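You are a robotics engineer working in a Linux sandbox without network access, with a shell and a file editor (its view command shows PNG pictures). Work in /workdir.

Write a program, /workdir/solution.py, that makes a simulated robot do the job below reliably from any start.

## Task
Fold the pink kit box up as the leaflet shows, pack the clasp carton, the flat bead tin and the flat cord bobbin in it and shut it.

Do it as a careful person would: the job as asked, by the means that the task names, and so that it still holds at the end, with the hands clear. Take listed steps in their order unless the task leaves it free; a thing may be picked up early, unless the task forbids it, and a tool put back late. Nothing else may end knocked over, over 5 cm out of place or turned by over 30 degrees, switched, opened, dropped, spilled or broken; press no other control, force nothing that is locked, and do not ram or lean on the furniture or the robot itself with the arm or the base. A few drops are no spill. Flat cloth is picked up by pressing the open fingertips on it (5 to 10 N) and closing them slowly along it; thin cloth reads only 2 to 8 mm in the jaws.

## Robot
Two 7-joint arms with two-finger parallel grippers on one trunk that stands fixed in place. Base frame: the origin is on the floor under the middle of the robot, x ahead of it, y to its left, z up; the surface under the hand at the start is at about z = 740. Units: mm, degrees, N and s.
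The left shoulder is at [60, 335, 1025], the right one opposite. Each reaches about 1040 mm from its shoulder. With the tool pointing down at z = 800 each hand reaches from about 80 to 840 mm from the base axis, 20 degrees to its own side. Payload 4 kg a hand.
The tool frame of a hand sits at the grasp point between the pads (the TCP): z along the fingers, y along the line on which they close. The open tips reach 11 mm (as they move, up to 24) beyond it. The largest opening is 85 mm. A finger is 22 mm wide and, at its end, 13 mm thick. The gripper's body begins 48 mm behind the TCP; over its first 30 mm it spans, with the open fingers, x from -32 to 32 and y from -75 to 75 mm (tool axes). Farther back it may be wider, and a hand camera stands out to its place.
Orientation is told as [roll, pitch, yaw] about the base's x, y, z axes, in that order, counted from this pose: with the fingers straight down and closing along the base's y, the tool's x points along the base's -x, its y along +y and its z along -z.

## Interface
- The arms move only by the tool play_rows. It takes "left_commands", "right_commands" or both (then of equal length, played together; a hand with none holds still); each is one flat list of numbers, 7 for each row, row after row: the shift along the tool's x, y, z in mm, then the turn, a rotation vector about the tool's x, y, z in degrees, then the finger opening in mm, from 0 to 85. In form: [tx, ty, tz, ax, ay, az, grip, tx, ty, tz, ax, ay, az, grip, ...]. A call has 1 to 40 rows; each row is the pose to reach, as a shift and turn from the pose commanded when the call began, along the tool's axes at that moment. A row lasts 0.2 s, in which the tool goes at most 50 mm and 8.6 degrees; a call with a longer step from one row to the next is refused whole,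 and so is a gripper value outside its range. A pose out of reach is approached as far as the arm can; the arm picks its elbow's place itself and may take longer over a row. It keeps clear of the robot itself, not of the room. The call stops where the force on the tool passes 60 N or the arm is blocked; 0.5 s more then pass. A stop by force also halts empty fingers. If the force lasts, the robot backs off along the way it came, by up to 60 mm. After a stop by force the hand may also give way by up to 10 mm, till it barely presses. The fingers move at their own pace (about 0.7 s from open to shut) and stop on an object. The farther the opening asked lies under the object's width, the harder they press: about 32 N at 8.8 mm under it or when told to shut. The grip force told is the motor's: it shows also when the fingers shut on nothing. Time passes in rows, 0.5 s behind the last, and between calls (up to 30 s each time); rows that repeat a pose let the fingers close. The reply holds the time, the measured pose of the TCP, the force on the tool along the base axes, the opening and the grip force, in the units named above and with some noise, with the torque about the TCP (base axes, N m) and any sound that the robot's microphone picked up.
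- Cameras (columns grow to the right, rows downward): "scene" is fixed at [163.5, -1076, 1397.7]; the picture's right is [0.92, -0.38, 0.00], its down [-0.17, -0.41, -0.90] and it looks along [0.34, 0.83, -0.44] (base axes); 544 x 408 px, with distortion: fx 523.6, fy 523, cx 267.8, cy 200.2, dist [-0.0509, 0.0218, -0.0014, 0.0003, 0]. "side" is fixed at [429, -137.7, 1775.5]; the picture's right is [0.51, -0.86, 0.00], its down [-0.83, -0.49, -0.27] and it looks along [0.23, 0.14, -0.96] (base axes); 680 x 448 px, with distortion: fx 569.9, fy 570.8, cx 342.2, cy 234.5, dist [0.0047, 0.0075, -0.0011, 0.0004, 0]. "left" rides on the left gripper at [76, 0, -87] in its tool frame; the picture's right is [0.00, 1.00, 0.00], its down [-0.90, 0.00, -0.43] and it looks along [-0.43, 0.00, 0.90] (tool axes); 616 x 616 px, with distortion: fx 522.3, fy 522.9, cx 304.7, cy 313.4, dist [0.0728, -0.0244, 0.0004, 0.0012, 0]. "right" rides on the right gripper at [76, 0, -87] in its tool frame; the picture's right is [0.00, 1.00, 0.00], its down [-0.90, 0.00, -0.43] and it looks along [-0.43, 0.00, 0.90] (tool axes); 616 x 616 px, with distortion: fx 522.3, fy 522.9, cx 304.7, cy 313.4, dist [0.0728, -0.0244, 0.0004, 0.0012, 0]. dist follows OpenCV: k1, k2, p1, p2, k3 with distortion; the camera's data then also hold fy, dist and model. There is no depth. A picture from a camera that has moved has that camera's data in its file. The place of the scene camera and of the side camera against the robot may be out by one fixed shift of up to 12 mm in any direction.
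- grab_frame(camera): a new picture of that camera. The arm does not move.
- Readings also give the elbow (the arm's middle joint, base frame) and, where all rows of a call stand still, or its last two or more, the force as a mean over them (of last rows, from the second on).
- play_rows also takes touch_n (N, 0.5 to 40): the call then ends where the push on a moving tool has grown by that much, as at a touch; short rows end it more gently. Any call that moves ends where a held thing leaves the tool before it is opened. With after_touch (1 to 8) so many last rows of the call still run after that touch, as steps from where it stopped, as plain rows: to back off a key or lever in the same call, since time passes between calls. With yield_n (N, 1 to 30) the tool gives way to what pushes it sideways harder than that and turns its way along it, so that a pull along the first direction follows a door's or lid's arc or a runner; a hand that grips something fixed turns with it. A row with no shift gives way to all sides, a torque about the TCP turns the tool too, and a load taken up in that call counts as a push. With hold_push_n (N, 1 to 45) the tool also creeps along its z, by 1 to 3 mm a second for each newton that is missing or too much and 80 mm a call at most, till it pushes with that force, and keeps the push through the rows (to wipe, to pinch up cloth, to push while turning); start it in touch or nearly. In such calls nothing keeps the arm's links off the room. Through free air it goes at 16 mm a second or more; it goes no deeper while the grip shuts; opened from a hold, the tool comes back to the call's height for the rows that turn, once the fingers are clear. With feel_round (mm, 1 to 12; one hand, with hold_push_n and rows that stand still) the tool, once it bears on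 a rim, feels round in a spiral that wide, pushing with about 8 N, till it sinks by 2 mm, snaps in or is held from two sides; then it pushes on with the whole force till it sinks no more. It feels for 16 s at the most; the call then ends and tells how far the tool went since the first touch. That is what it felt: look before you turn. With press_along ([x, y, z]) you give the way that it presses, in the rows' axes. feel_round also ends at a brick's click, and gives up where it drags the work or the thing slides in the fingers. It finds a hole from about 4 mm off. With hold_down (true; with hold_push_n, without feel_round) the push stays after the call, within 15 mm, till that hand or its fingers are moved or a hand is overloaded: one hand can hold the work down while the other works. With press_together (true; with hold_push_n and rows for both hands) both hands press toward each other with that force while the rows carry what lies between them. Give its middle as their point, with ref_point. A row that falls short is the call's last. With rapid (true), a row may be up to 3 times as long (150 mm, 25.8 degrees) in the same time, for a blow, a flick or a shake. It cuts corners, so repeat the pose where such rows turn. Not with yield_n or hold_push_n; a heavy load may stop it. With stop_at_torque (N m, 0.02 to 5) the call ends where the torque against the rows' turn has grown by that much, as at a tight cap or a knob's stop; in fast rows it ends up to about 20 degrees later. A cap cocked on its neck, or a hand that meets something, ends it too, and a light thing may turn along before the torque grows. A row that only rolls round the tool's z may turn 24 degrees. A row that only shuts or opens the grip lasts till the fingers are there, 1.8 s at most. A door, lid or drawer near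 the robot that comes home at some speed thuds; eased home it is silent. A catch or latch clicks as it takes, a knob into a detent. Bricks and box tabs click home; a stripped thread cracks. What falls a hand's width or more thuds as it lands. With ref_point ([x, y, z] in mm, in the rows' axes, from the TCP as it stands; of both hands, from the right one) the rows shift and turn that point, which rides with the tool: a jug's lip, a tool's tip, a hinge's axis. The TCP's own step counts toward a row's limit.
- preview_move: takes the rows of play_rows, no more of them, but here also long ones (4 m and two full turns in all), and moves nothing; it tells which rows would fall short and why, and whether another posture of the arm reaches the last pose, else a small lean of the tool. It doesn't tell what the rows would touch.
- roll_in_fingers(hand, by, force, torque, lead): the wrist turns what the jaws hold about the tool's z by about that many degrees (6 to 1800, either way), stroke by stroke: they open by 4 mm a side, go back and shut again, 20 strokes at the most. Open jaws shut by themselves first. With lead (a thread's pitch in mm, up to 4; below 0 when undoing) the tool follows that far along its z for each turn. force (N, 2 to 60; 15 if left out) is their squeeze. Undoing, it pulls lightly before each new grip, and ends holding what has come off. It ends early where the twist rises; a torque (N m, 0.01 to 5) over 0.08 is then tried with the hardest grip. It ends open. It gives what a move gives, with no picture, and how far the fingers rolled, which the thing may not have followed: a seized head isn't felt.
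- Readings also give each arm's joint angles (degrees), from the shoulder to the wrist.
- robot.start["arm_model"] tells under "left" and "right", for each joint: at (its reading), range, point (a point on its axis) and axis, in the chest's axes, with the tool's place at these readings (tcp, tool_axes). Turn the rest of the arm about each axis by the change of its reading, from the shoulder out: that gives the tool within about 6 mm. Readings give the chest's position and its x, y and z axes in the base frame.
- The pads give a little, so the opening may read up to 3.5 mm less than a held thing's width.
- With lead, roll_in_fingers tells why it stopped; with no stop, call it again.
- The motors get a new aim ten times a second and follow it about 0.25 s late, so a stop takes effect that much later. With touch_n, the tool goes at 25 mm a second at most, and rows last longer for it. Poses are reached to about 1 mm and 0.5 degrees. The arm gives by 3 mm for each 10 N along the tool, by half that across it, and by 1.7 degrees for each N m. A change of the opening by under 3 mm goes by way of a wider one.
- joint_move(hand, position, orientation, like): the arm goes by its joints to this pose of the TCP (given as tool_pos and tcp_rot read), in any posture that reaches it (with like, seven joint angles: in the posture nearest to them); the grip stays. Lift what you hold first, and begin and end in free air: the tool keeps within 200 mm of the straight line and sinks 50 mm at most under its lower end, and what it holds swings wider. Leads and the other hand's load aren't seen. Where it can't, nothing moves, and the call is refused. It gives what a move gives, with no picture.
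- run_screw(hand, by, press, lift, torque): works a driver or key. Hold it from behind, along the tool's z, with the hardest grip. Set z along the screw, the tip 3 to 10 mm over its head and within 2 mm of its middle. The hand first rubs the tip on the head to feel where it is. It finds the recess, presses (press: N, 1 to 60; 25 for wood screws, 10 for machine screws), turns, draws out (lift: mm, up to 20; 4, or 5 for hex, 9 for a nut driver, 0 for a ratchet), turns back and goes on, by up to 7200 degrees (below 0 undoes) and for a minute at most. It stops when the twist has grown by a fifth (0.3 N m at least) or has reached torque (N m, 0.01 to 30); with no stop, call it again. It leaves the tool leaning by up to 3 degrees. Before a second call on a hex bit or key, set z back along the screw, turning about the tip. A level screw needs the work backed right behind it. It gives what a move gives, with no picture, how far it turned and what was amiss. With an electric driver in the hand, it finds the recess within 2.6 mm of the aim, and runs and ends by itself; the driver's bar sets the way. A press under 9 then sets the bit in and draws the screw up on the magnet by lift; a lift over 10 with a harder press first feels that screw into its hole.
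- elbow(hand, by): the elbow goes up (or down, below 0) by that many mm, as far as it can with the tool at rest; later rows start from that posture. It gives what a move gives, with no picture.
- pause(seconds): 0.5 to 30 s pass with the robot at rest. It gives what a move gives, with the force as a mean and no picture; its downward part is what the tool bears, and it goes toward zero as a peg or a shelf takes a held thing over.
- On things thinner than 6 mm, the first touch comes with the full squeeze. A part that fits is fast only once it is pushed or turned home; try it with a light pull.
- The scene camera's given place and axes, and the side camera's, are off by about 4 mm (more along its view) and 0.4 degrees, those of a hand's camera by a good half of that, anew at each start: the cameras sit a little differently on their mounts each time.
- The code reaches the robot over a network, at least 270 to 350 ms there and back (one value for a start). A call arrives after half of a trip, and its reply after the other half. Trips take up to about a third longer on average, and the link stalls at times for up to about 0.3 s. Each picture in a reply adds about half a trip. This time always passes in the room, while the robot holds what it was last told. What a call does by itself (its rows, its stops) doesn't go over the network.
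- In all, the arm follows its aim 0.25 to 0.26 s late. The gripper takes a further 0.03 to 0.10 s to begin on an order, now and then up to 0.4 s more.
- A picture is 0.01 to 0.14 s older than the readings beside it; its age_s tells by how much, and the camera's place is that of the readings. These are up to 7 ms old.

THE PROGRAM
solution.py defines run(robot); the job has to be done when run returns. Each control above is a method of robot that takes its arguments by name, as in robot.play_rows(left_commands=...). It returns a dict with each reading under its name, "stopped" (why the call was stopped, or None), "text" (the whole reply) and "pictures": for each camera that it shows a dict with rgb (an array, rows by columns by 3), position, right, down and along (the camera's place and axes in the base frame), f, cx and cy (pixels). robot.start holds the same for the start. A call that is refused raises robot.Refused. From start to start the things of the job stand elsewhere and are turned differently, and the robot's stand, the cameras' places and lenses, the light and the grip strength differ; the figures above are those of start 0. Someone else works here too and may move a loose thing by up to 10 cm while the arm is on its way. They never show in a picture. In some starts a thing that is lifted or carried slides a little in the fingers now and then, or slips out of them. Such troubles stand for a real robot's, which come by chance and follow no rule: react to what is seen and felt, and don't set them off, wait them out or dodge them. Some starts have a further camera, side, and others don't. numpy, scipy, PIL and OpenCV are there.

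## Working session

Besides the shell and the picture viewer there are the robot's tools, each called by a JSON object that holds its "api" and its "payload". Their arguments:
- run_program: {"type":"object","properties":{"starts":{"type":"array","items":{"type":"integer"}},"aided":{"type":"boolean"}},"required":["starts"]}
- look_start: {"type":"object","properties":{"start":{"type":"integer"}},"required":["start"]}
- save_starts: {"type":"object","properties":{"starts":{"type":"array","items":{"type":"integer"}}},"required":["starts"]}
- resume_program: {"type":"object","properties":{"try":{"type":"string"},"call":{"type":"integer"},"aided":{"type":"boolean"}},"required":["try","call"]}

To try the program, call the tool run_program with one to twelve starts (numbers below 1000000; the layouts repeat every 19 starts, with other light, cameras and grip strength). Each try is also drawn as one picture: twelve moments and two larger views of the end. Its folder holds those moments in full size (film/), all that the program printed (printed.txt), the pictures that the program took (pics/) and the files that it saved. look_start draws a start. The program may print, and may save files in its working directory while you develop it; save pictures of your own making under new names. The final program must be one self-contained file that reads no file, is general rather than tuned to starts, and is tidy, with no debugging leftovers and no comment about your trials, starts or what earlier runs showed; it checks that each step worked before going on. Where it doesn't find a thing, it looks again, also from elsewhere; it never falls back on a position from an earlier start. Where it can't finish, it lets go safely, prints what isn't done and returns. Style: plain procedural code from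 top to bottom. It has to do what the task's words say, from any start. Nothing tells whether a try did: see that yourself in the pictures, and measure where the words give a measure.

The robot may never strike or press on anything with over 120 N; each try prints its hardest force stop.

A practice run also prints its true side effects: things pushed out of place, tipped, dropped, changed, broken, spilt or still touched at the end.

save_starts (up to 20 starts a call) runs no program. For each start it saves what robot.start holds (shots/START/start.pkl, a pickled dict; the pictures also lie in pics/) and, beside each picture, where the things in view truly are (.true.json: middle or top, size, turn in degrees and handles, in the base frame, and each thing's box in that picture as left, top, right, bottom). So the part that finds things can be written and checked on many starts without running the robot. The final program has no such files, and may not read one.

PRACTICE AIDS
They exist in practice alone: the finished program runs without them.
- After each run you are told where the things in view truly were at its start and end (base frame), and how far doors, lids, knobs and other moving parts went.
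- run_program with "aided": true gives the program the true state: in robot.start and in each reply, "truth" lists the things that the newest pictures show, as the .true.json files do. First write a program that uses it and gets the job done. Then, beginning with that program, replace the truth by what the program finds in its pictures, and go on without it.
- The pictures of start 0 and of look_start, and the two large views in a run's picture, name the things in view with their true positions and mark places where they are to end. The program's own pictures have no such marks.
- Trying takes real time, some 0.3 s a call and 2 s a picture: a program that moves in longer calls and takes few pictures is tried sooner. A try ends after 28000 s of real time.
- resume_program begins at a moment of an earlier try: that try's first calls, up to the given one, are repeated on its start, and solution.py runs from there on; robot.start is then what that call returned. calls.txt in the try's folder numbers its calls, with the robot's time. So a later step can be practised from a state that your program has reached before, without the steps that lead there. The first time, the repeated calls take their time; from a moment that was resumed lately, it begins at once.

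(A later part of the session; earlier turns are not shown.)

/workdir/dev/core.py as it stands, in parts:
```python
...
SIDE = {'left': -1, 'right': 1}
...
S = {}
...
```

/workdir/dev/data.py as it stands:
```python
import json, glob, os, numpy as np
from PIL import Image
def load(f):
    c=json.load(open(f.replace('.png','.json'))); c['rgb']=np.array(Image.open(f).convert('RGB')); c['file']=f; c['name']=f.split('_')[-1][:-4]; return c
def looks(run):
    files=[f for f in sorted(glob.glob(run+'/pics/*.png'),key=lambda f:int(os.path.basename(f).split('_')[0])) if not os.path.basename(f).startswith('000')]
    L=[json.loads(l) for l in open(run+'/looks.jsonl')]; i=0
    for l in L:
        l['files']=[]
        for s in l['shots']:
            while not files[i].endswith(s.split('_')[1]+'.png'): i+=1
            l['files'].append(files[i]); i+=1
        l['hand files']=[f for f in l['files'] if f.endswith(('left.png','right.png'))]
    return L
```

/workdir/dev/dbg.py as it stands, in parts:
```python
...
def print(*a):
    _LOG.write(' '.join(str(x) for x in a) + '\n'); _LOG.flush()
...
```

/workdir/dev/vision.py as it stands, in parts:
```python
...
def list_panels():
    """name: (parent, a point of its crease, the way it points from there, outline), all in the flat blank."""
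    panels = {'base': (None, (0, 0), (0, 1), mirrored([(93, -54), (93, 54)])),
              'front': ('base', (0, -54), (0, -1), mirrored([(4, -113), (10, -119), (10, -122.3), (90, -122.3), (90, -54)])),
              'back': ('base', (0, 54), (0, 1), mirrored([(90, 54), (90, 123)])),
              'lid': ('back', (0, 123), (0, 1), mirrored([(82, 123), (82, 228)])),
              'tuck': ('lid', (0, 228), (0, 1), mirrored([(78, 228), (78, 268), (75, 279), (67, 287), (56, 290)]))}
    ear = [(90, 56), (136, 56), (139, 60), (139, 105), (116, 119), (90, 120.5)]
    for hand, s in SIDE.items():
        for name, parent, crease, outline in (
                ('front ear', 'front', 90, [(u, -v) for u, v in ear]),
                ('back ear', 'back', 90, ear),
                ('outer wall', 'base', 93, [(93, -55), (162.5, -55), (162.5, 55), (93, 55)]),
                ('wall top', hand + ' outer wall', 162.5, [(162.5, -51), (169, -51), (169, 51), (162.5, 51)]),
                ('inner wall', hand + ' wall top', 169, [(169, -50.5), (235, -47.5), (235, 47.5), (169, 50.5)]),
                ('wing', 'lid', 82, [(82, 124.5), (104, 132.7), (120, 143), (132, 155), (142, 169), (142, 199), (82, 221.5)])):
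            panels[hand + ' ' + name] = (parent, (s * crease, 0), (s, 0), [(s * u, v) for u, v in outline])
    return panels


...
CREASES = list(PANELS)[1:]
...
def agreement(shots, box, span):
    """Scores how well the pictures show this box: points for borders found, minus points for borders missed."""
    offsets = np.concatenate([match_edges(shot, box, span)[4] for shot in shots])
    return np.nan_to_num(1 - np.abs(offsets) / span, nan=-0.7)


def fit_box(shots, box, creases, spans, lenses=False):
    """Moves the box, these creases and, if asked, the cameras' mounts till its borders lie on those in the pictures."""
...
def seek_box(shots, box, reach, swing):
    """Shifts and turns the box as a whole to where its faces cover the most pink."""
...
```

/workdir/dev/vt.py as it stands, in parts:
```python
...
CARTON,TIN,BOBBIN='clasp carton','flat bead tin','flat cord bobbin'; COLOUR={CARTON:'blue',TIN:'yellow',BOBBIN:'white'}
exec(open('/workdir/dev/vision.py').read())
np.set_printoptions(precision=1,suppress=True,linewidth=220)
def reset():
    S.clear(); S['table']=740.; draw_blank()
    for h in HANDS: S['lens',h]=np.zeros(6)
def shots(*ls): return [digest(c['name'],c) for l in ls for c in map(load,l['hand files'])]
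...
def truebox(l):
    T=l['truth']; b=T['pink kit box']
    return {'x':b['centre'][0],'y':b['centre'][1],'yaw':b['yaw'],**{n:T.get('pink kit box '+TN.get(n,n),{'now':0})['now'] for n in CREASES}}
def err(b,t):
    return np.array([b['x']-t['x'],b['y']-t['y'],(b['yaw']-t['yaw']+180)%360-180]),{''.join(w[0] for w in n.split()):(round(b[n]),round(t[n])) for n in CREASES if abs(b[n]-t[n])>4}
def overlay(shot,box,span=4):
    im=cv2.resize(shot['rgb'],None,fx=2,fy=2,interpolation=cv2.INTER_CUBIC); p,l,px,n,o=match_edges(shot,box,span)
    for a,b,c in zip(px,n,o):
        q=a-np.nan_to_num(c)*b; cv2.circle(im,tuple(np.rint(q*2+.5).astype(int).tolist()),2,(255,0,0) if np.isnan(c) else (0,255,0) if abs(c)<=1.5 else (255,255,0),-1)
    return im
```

View /workdir/pics/m.png

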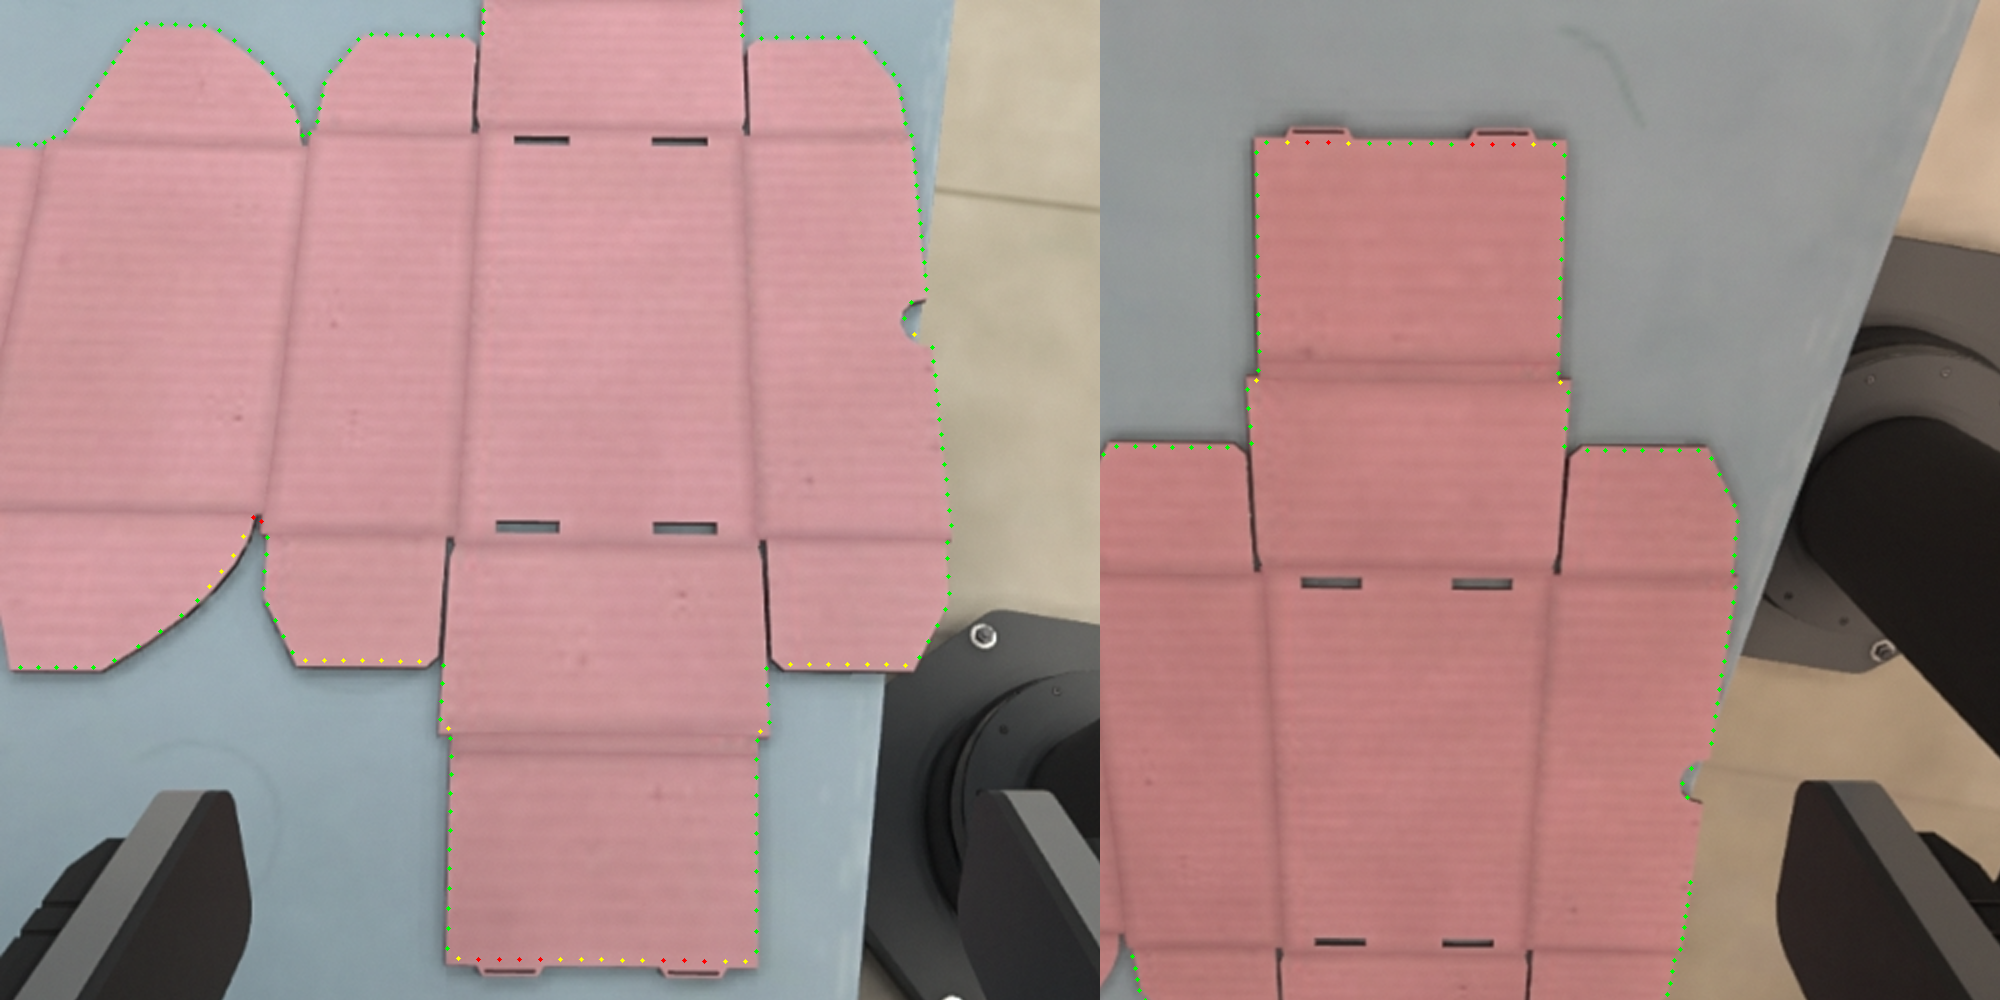

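```bash
cd /workdir && python3 - <<'E'
s=open('dev/vision.py').read()
s=s.replace("[(169, -50.5), (235, -47.5), (235, 47.5), (169, 50.5)]","[(u, -v) for u, v in tabs[::-1]] + tabs")
s=s.replace("    for hand, s in SIDE.items():\n        for name","    tabs = [(235, 17), (237.5, 19), (237.5, 36), (235, 38), (235, 47.8), (169, 50.8)]\n    for hand, s in SIDE.items():\n        for name")
s=s.replace("(104, 132.7), (120, 143)","(104, 131.8), (120, 143)")
s+='''

def judge_box(shots, box, touched):
    """The box as the pictures show it, or None; touched names the creases that may have changed much."""
    for attempt in range(3):
        box = fit_box(shots, box, [], (12, 6))
        for name in touched:
            options = [{name: angle} for angle in range(-15, 115, 3 if name == 'back' else 5)]
            if 'wall top' in name:
                names = [name.replace('wall top', part) for part in ('outer wall', 'wall top', 'inner wall')]
                options = [dict(zip(names, (outer, *curl))) for outer in range(40, 91, 5) for curl in ((0, 17), (20, 40), (48, 45), (48, 62), (25, 80))]
                options.append(dict(zip(names, (90, 88, 92))))
            box = max([box] + [{**box, **option} for option in options], key=lambda b: agreement(shots, b, 6).sum())
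        box = fit_box(shots, box, [name for name in CREASES if name not in S['fast']], (10, 6, 4, 3))
        S['score'] = agreement(shots, box, 4)
        if len(S['score']) > 60 and S['score'].mean() > 0.4:
            return box
        box = seek_box(shots, box, 120, 40)
    return None
'''
open('dev/vision.py','w').write(s)
E
cat > /tmp/t3.py <<'E'
exec(open('/workdir/dev/vt.py').read())
run='runs/043_start21'; reset(); S['fast']=set(); L=looks(run); shots(L[0],L[1])
cs=shots(L[9],L[10],L[12]); box=fit_box(cs,fit_box(cs,truebox(L[12]),[],(8,4)),[],(8,4,3),True); print(err(box,truebox(L[12])))
ims=[]
ears=lambda h:[h+' front ear',h+' back ear']
for i,t in ((15,['front','left front ear','right front ear']),(18,['back']),(21,['back']),(30,ears('left')),(39,ears('right')),(42,['right outer wall','right inner wall']),(45,['left outer wall','left inner wall'])):
    sh=shots(L[i]); t0=time.time(); b=judge_box(sh,box,t)
    print(L[i]['tag'],'%.1fs'%(time.time()-t0),len(S['score']),'%.2f'%S['score'].mean(),b and err(b,truebox(L[i-2])))
    box=b or truebox(L[i]); ims.append(overlay(sh[0],box)[150:1232:,200:1100])
Image.fromarray(np.hstack([ims[2],ims[6]])).save('pics/m.png')
E
python3 /tmp/t3.py
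```

```text
(array([-1.2,  0. ,  0.4]), {})
F 0.9s 435 0.86 (array([-0.9, -0.5, -0.1]), {})
B1 0.5s 420 0.85 (array([-0.8, -0.6,  0.3]), {})
B2 0.6s 307 0.86 (array([-0.7, -0.6,  0.1]), {'b': (93, 85), 'lbe': (-3, -10), 'rbe': (-2, -10)})
ears 0.7s 415 0.77 (array([-0.8, -0.5,  0. ]), {'rbe': (0, -10), 'riw': (-4, 0)})
ears 0.7s 430 0.78 (array([-0.7, -0.3,  0. ]), {'liw': (-5, 1), 'riw': (-4, 0)})
side 0.7s 406 0.81 (array([-0.8, -0.1, -0.2]), {'liw': (-5, 1), 'rwt': (7, 1), 'riw': (9, 16)})
side 0.8s 395 0.79 (array([-1.2, -0. , -0.1]), {'lwt': (12, 1), 'liw': (2, 17), 'rwt': (7, 1), 'riw': (10, 16)})
```

View /workdir/pics/m.png

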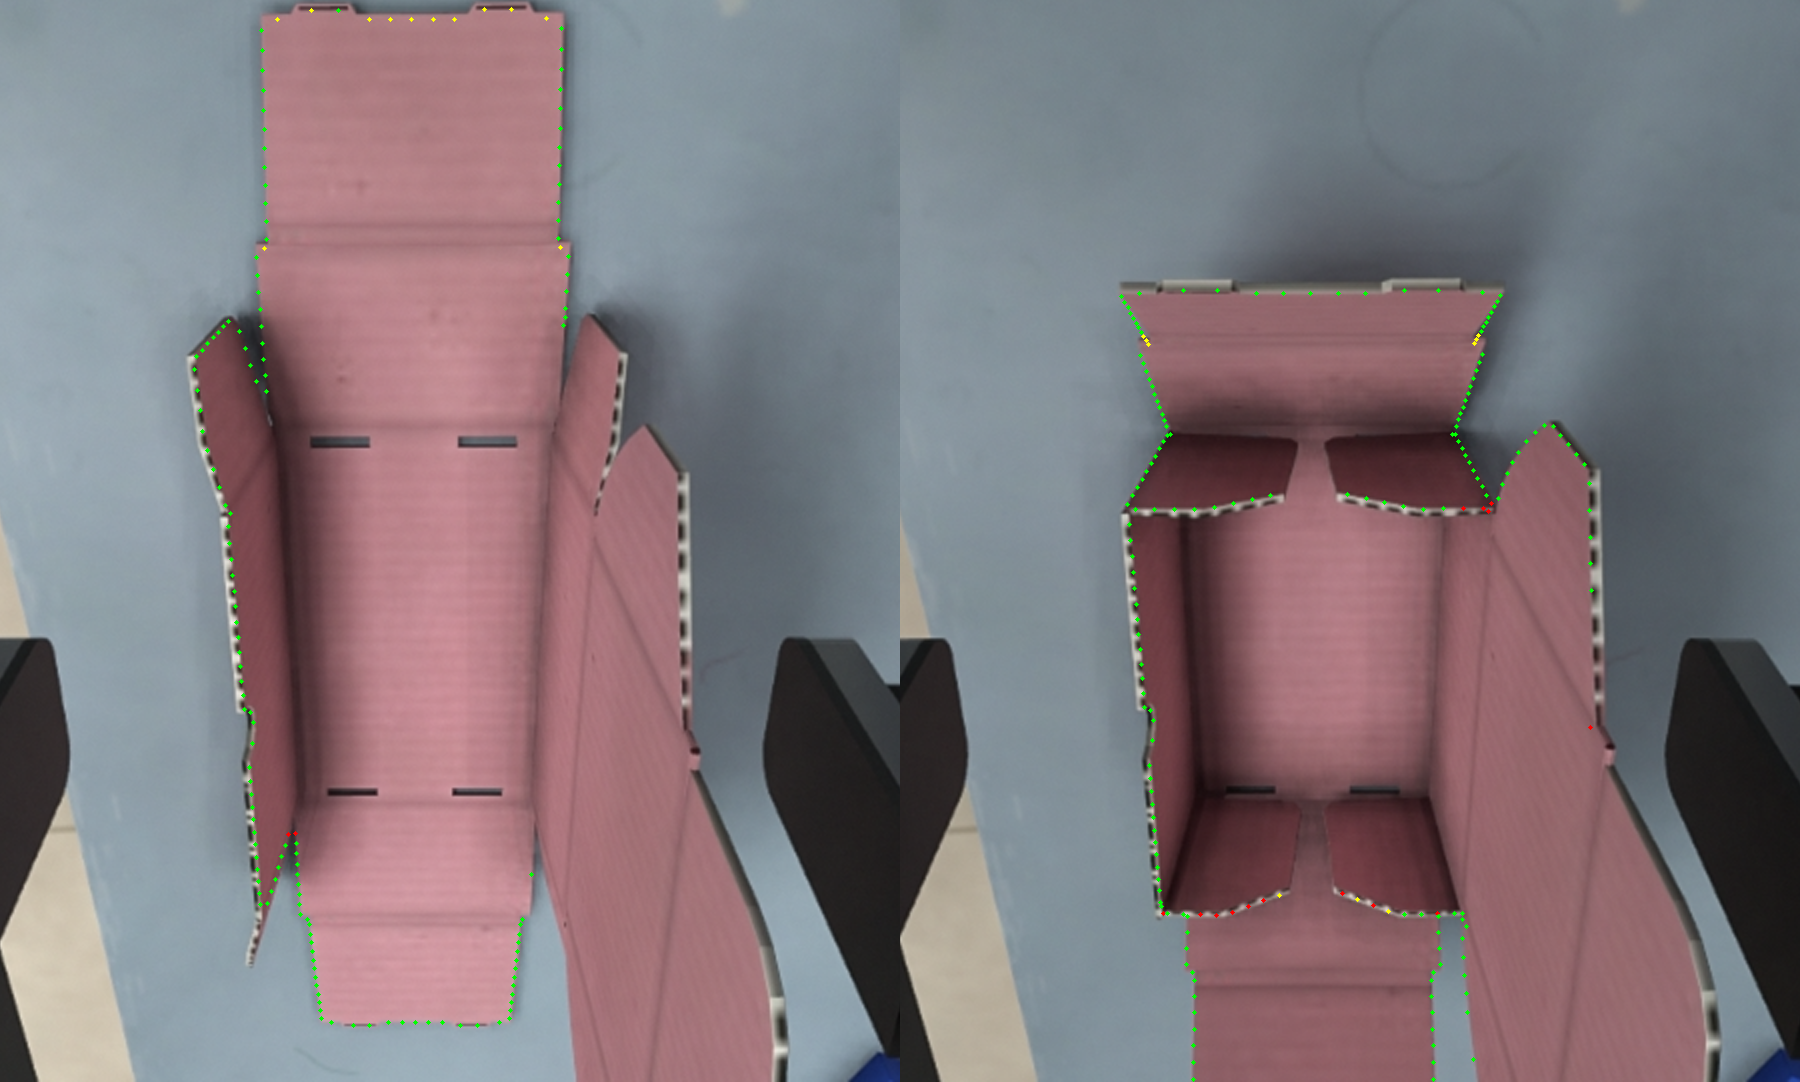

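```bash
cd /workdir && cat b.sh l.sh && wc -l dev/*.py && cat dev/core.py dev/dbg.py
```

```text
cd /workdir; cat dev/core.py dev/dbg.py dev/steps.py dev/items.py dev/$1.py > solution.py; python3 -O dev/mock.py ${2:-18} 2>&1 | tail -12; date
cd /workdir; date; n=$(ls runs|tail -1|cut -c1-3); for d in runs/${n}_*; do echo $d; cat $d/log.txt | grep -v "${1:-zzzz}"; done
  168 dev/core.py
   14 dev/data.py
   45 dev/dbg.py
   14 dev/e1.py
    4 dev/e10.py
   50 dev/e11.py
   37 dev/e12.py
   19 dev/e2.py
   19 dev/e3.py
   21 dev/e4.py
   13 dev/e5.py
   18 dev/e6.py
   17 dev/e7.py
   30 dev/e8.py
   20 dev/e9.py
  214 dev/items.py
   41 dev/kin.py
  100 dev/lib.py
   14 dev/maps.py
   32 dev/mock.py
   14 dev/mont.py
   12 dev/rect.py
  329 dev/steps.py
  304 dev/steps_041.py
  287 dev/vision.py
   21 dev/vt.py
 1857 total
import re

import numpy as np
import cv2
from scipy.spatial.transform import Rotation

HANDS = ('left', 'right')
OTHER = {'left': 'right', 'right': 'left'}
SIDE = {'left': -1, 'right': 1}
DOWN = np.diag([-1.0, 1.0, -1.0])
S = {}


class Blocked(Exception):
    pass


def sin(a):
    return np.sin(np.radians(a))


def cos(a):
    return np.cos(np.radians(a))


def turn(vector):
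    return Rotation.from_rotvec(np.asarray(vector, float), degrees=True).as_matrix()


def tip_length(grip):
    return float(np.interp(grip, [0, 15, 30, 45, 60, 72, 85], [23.9, 24.2, 23.7, 22.1, 19.4, 16.2, 11.1]))


def P(u, v, w, lean_u=0, lean_v=0, cam=270, grip=0, rows=1):
    return [u, v, w, lean_u, lean_v, cam, grip, rows]


def to_base(hand, q):
    s = SIDE[hand]
    axes = S['axes'] @ turn([-q[4], s * q[3], 0]) @ turn([0, 0, 270 + s * (q[5] - 90)]) @ DOWN
    return S['origin'] + S['axes'] @ [s * q[0], q[1], q[2]] - axes[:, 2] * tip_length(q[6]), axes


def from_base(hand, place, axes, grip, cam_near):
    s = SIDE[hand]
    local = S['axes'].T @ axes
    up = -local[:, 2]
    flat = np.hypot(up[0], up[1])
    lean = up[:2] / max(flat, 1e-9) * np.degrees(np.arctan2(flat, up[2]))
    x = turn([lean[1], -lean[0], 0]) @ local[:, 0]
    cam = np.degrees(np.arctan2(x[1], s * x[0]))
    tip = S['axes'].T @ (place + axes[:, 2] * tip_length(grip) - S['origin'])
    return np.array([s * tip[0], tip[1], tip[2], s * lean[0], lean[1], cam_near + (cam - cam_near + 180) % 360 - 180, grip])


def measured(hand):
    r = S['reply']
    return np.array(r[hand + '_tool_pos'], float), Rotation.from_euler('xyz', r[hand + '_tcp_rot'], degrees=True).as_matrix() @ DOWN


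def where(hand):
    return from_base(hand, *measured(hand), S['reply'][hand + '_grip_width'], S['pose', hand][5])


def force(hand):
    return S['axes'].T @ S['reply'][hand + '_ft_force'] * [SIDE[hand], 1, 1]


def set_frame(centre, yaw):
    S['axes'] = turn([0, 0, yaw])
    S['origin'] = np.array([centre[0], centre[1], S['table']])
    S['yaw'] = yaw
    for hand in HANDS:
        q = S['pose', hand]
        S['pose', hand] = from_base(hand, *S['aim', hand], q[6], q[5])


def begin(robot):
    S.update(robot=robot, reply=robot.start, table=740.0)
    for hand in HANDS:
        S['aim', hand] = measured(hand)
        wrist = robot.start[hand + '_joint angles'][6]
        S['pose', hand] = np.array([0, 0, 0, 0, 0, 135 + wrist, np.clip(robot.start[hand + '_grip_width'], 0, 85)], float)
    set_frame([500, 0], -90)


def expand(hand, path, step, angle):
    q = S['pose', hand]
    out = []
    for point in path:
        if np.isscalar(point):
            out += [q] * point
            continue
        goal = np.array(point[:7], float)
        n = int(point[7]) if len(point) > 7 else 1
        while True:
            part = [q + (goal - q) * i / n for i in range(n + 1)]
            poses = [to_base(hand, x) for x in part]
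            far = max(np.linalg.norm(a[0] - b[0]) / step for a, b in zip(poses, poses[1:]))
            wide = max(np.degrees(np.arccos(np.clip((np.sum(a[1] * b[1]) - 1) / 2, -1, 1))) / angle for a, b in zip(poses, poses[1:]))
            if max(far, wide) <= 1:
                break
            n = max(n + 1, int(n * max(far, wide)))
        grip = q[6]
        for x in part[1:]:
            if abs(x[6] - grip) >= 3.5 and abs(x[6] - goal[6]) >= 3.5 or x is part[-1]:
                grip = x[6]
            x[6] = grip
        out += part[1:]
        q = goal
    return out


def move(paths, step=45, angle=8.4, **options):
    rows = {hand: expand(hand, path, step, angle) for hand, path in paths.items()}
    count = max(len(x) for x in rows.values())
    for hand in rows:
        rows[hand] += [rows[hand][-1]] * (count - len(rows[hand]))
    first = 0
    while first < count:
        commands = {}
        for hand in rows:
            place0, axes0 = S['aim', hand]
            flat = []
            for q in rows[hand][first:first + 40]:
                place, axes = to_base(hand, q)
                flat += [*(axes0.T @ (place - place0)), *Rotation.from_matrix(axes0.T @ axes).as_rotvec(degrees=True), q[6]]
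            commands[hand + '_commands'] = [round(float(x), 3) for x in flat]
        r = S['reply'] = S['robot'].play_rows(**commands, **options)
        note(r)
        S['clicks'] = S.get('clicks', 0) + r['text'].count('click')
        short = bool(r['stopped']) or 'out of reach' in r['text']
        last = min(first + 40, count) - 1
        row = re.search(r'stopped in row (\d+)', r['text'])
        if row:
            last = min(last, first + int(row.group(1)) - 1)
        for hand in rows:
            q = S['pose', hand] = rows[hand][last]
            S['aim', hand] = to_base(hand, q)
            if short or 'hold_push_n' in options:
                S['aim', hand] = measured(hand)
                S['pose', hand] = from_base(hand, *measured(hand), q[6], q[5])
        for hand in HANDS:
            if short and hand not in rows:
                S['aim', hand] = measured(hand)
                if hand == S.get('holder'):
                    move({hand: [2]})
        if short and 'left the tool' in r['text'] and not S.get('carrying'):
            rest = {hand: [list(q) for q in rows[hand][last:]] for hand in rows}
            return move(rest, step, angle, **options)
        if short and 'touch_n' not in options and 'left the tool' not in r['text']:
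            raise Blocked(r['stopped'] or 'a pose was out of reach')
        if short:
            return False
        first += 40
    return True


def raised(hand, height):
    q = S['pose', hand].copy()
    q[2] += height
    return list(q)


def settle(hand):
    place, axes = S['aim', hand]
    real, real_axes = measured(hand)
    S['aim', hand] = (place + real) / 2, turn(Rotation.from_matrix(real_axes @ axes.T).as_rotvec(degrees=True) / 2) @ axes

np.set_printoptions(precision=1, suppress=True, linewidth=200)
_LOG = open('log.txt', 'w')
T = {'truth': {}, 'now': [], 'calls': 0}
def print(*a):
    _LOG.write(' '.join(str(x) for x in a) + '\n'); _LOG.flush()
def note(r):
    T['calls'] += 1
    if r.get('truth'):
        for x in r['truth']: T['truth'][x['name']] = x
        T['now'] = r['truth']
    for l in r.get('text', '').split('\n'):
        if any(k in l for k in ('reach', 'leant', 'sound', 'heard', 'click', 'clear', 'stopped')) and 'as much as was asked' not in l: print('    !!', 'left tool' if 'left the tool' in l else l[:200])
    return r
def grab(c): return note(S['robot'].grab_frame(camera=c))['pictures'][c]
def true_frame():
    b = T['truth']['pink kit box']; set_frame(b['centre'], b['yaw'])
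def ang(n): return T['truth'].get('pink kit box ' + n, {'now': 999})['now']
def inv(p): return S['axes'].T @ (np.asarray(p, float) - S['origin'])
def angles():
    ab = lambda n: ''.join(w[0] for w in n[13:].split()) if n[13:] != 'lid' else 'lid'
    cur = {ab(x['name']): x['now'] for x in T['now'] if 'now' in x}
    old = T.setdefault('shown', {})
    s = ' '.join(f"{k}={v:.0f}" for k, v in sorted(cur.items()) if abs(v - old.get(k, 0)) > 1.5)
    old.update({k: v for k, v in cur.items() if abs(v - old.get(k, 0)) > 1.5})
    b = [x for x in T['now'] if x['name'] == 'pink kit box']
    return s + (f" box {inv(b[0]['centre']).round().astype(int)} {b[0]['yaw']-S['yaw']:.0f} t{b[0]['tilt']}" if b else '')
def st(tag='', *hands):
    r = S['reply']
    print(tag, f"#{T['calls']} t{r['time']:.0f}", *[f"| {h[0]} {where(h)[:3]} F{force(h).round().astype(int)}" + (f" g{r[h+'_grip_width']}" if r[h+'_grip_width']>0.5 else '') for h in hands or HANDS], '|', angles())
def joints(): print('   J', *[f"{h[0]} {np.array(S['reply'][h+'_joint angles']).round().astype(int)} el {np.array(S['reply'][h+'_elbow']).round().astype(int)}" for h in HANDS])
def dbegin(robot, **grips):
    begin(robot); note(robot.start); T['calls'] = 0; grab('side'); true_frame()
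    for h, g in grips.items(): S['pose', h][6] = g
import json
def dump(tag, shots):
    with open('looks.jsonl', 'a') as f:
        r = S['reply']
        f.write(json.dumps({'tag': tag, 'shots': shots, 'truth': T['truth'], 'now': T['fresh'], 'frame': [*S['origin'], S['yaw']], 'hands': {h: [r[h+'_tool_pos'], r[h+'_tcp_rot'], r[h+'_grip_width']] for h in HANDS}}, default=float) + '\n')
def snap(tag, *cams):
    shots = []; T['fresh'] = []
    for c in cams:
        grab(c); shots.append('%03d_%s' % (T['calls'], c)); T['fresh'] += [x['name'] for x in T['now']]
    dump(tag, shots)
EDGES = {(551,30):(353,847),(501,-43):(362,850),(406,30):(253,734),(418,-125):(309,795),(451,54):(306,772),(481,94):(359,844),(466,-117):(353,831),(588,13):(440,927),(535,-21):(334,819),(585,52):(440,931),(467,-32):(362,825),(526,-34):(349,822),(454,-139):(362,837),(500,36):(353,834),(469,133):(342,812),(546,-5):(347,834),(500,-37):(347,834),(427,39):(300,759),(464,-50):(294,778)}
```

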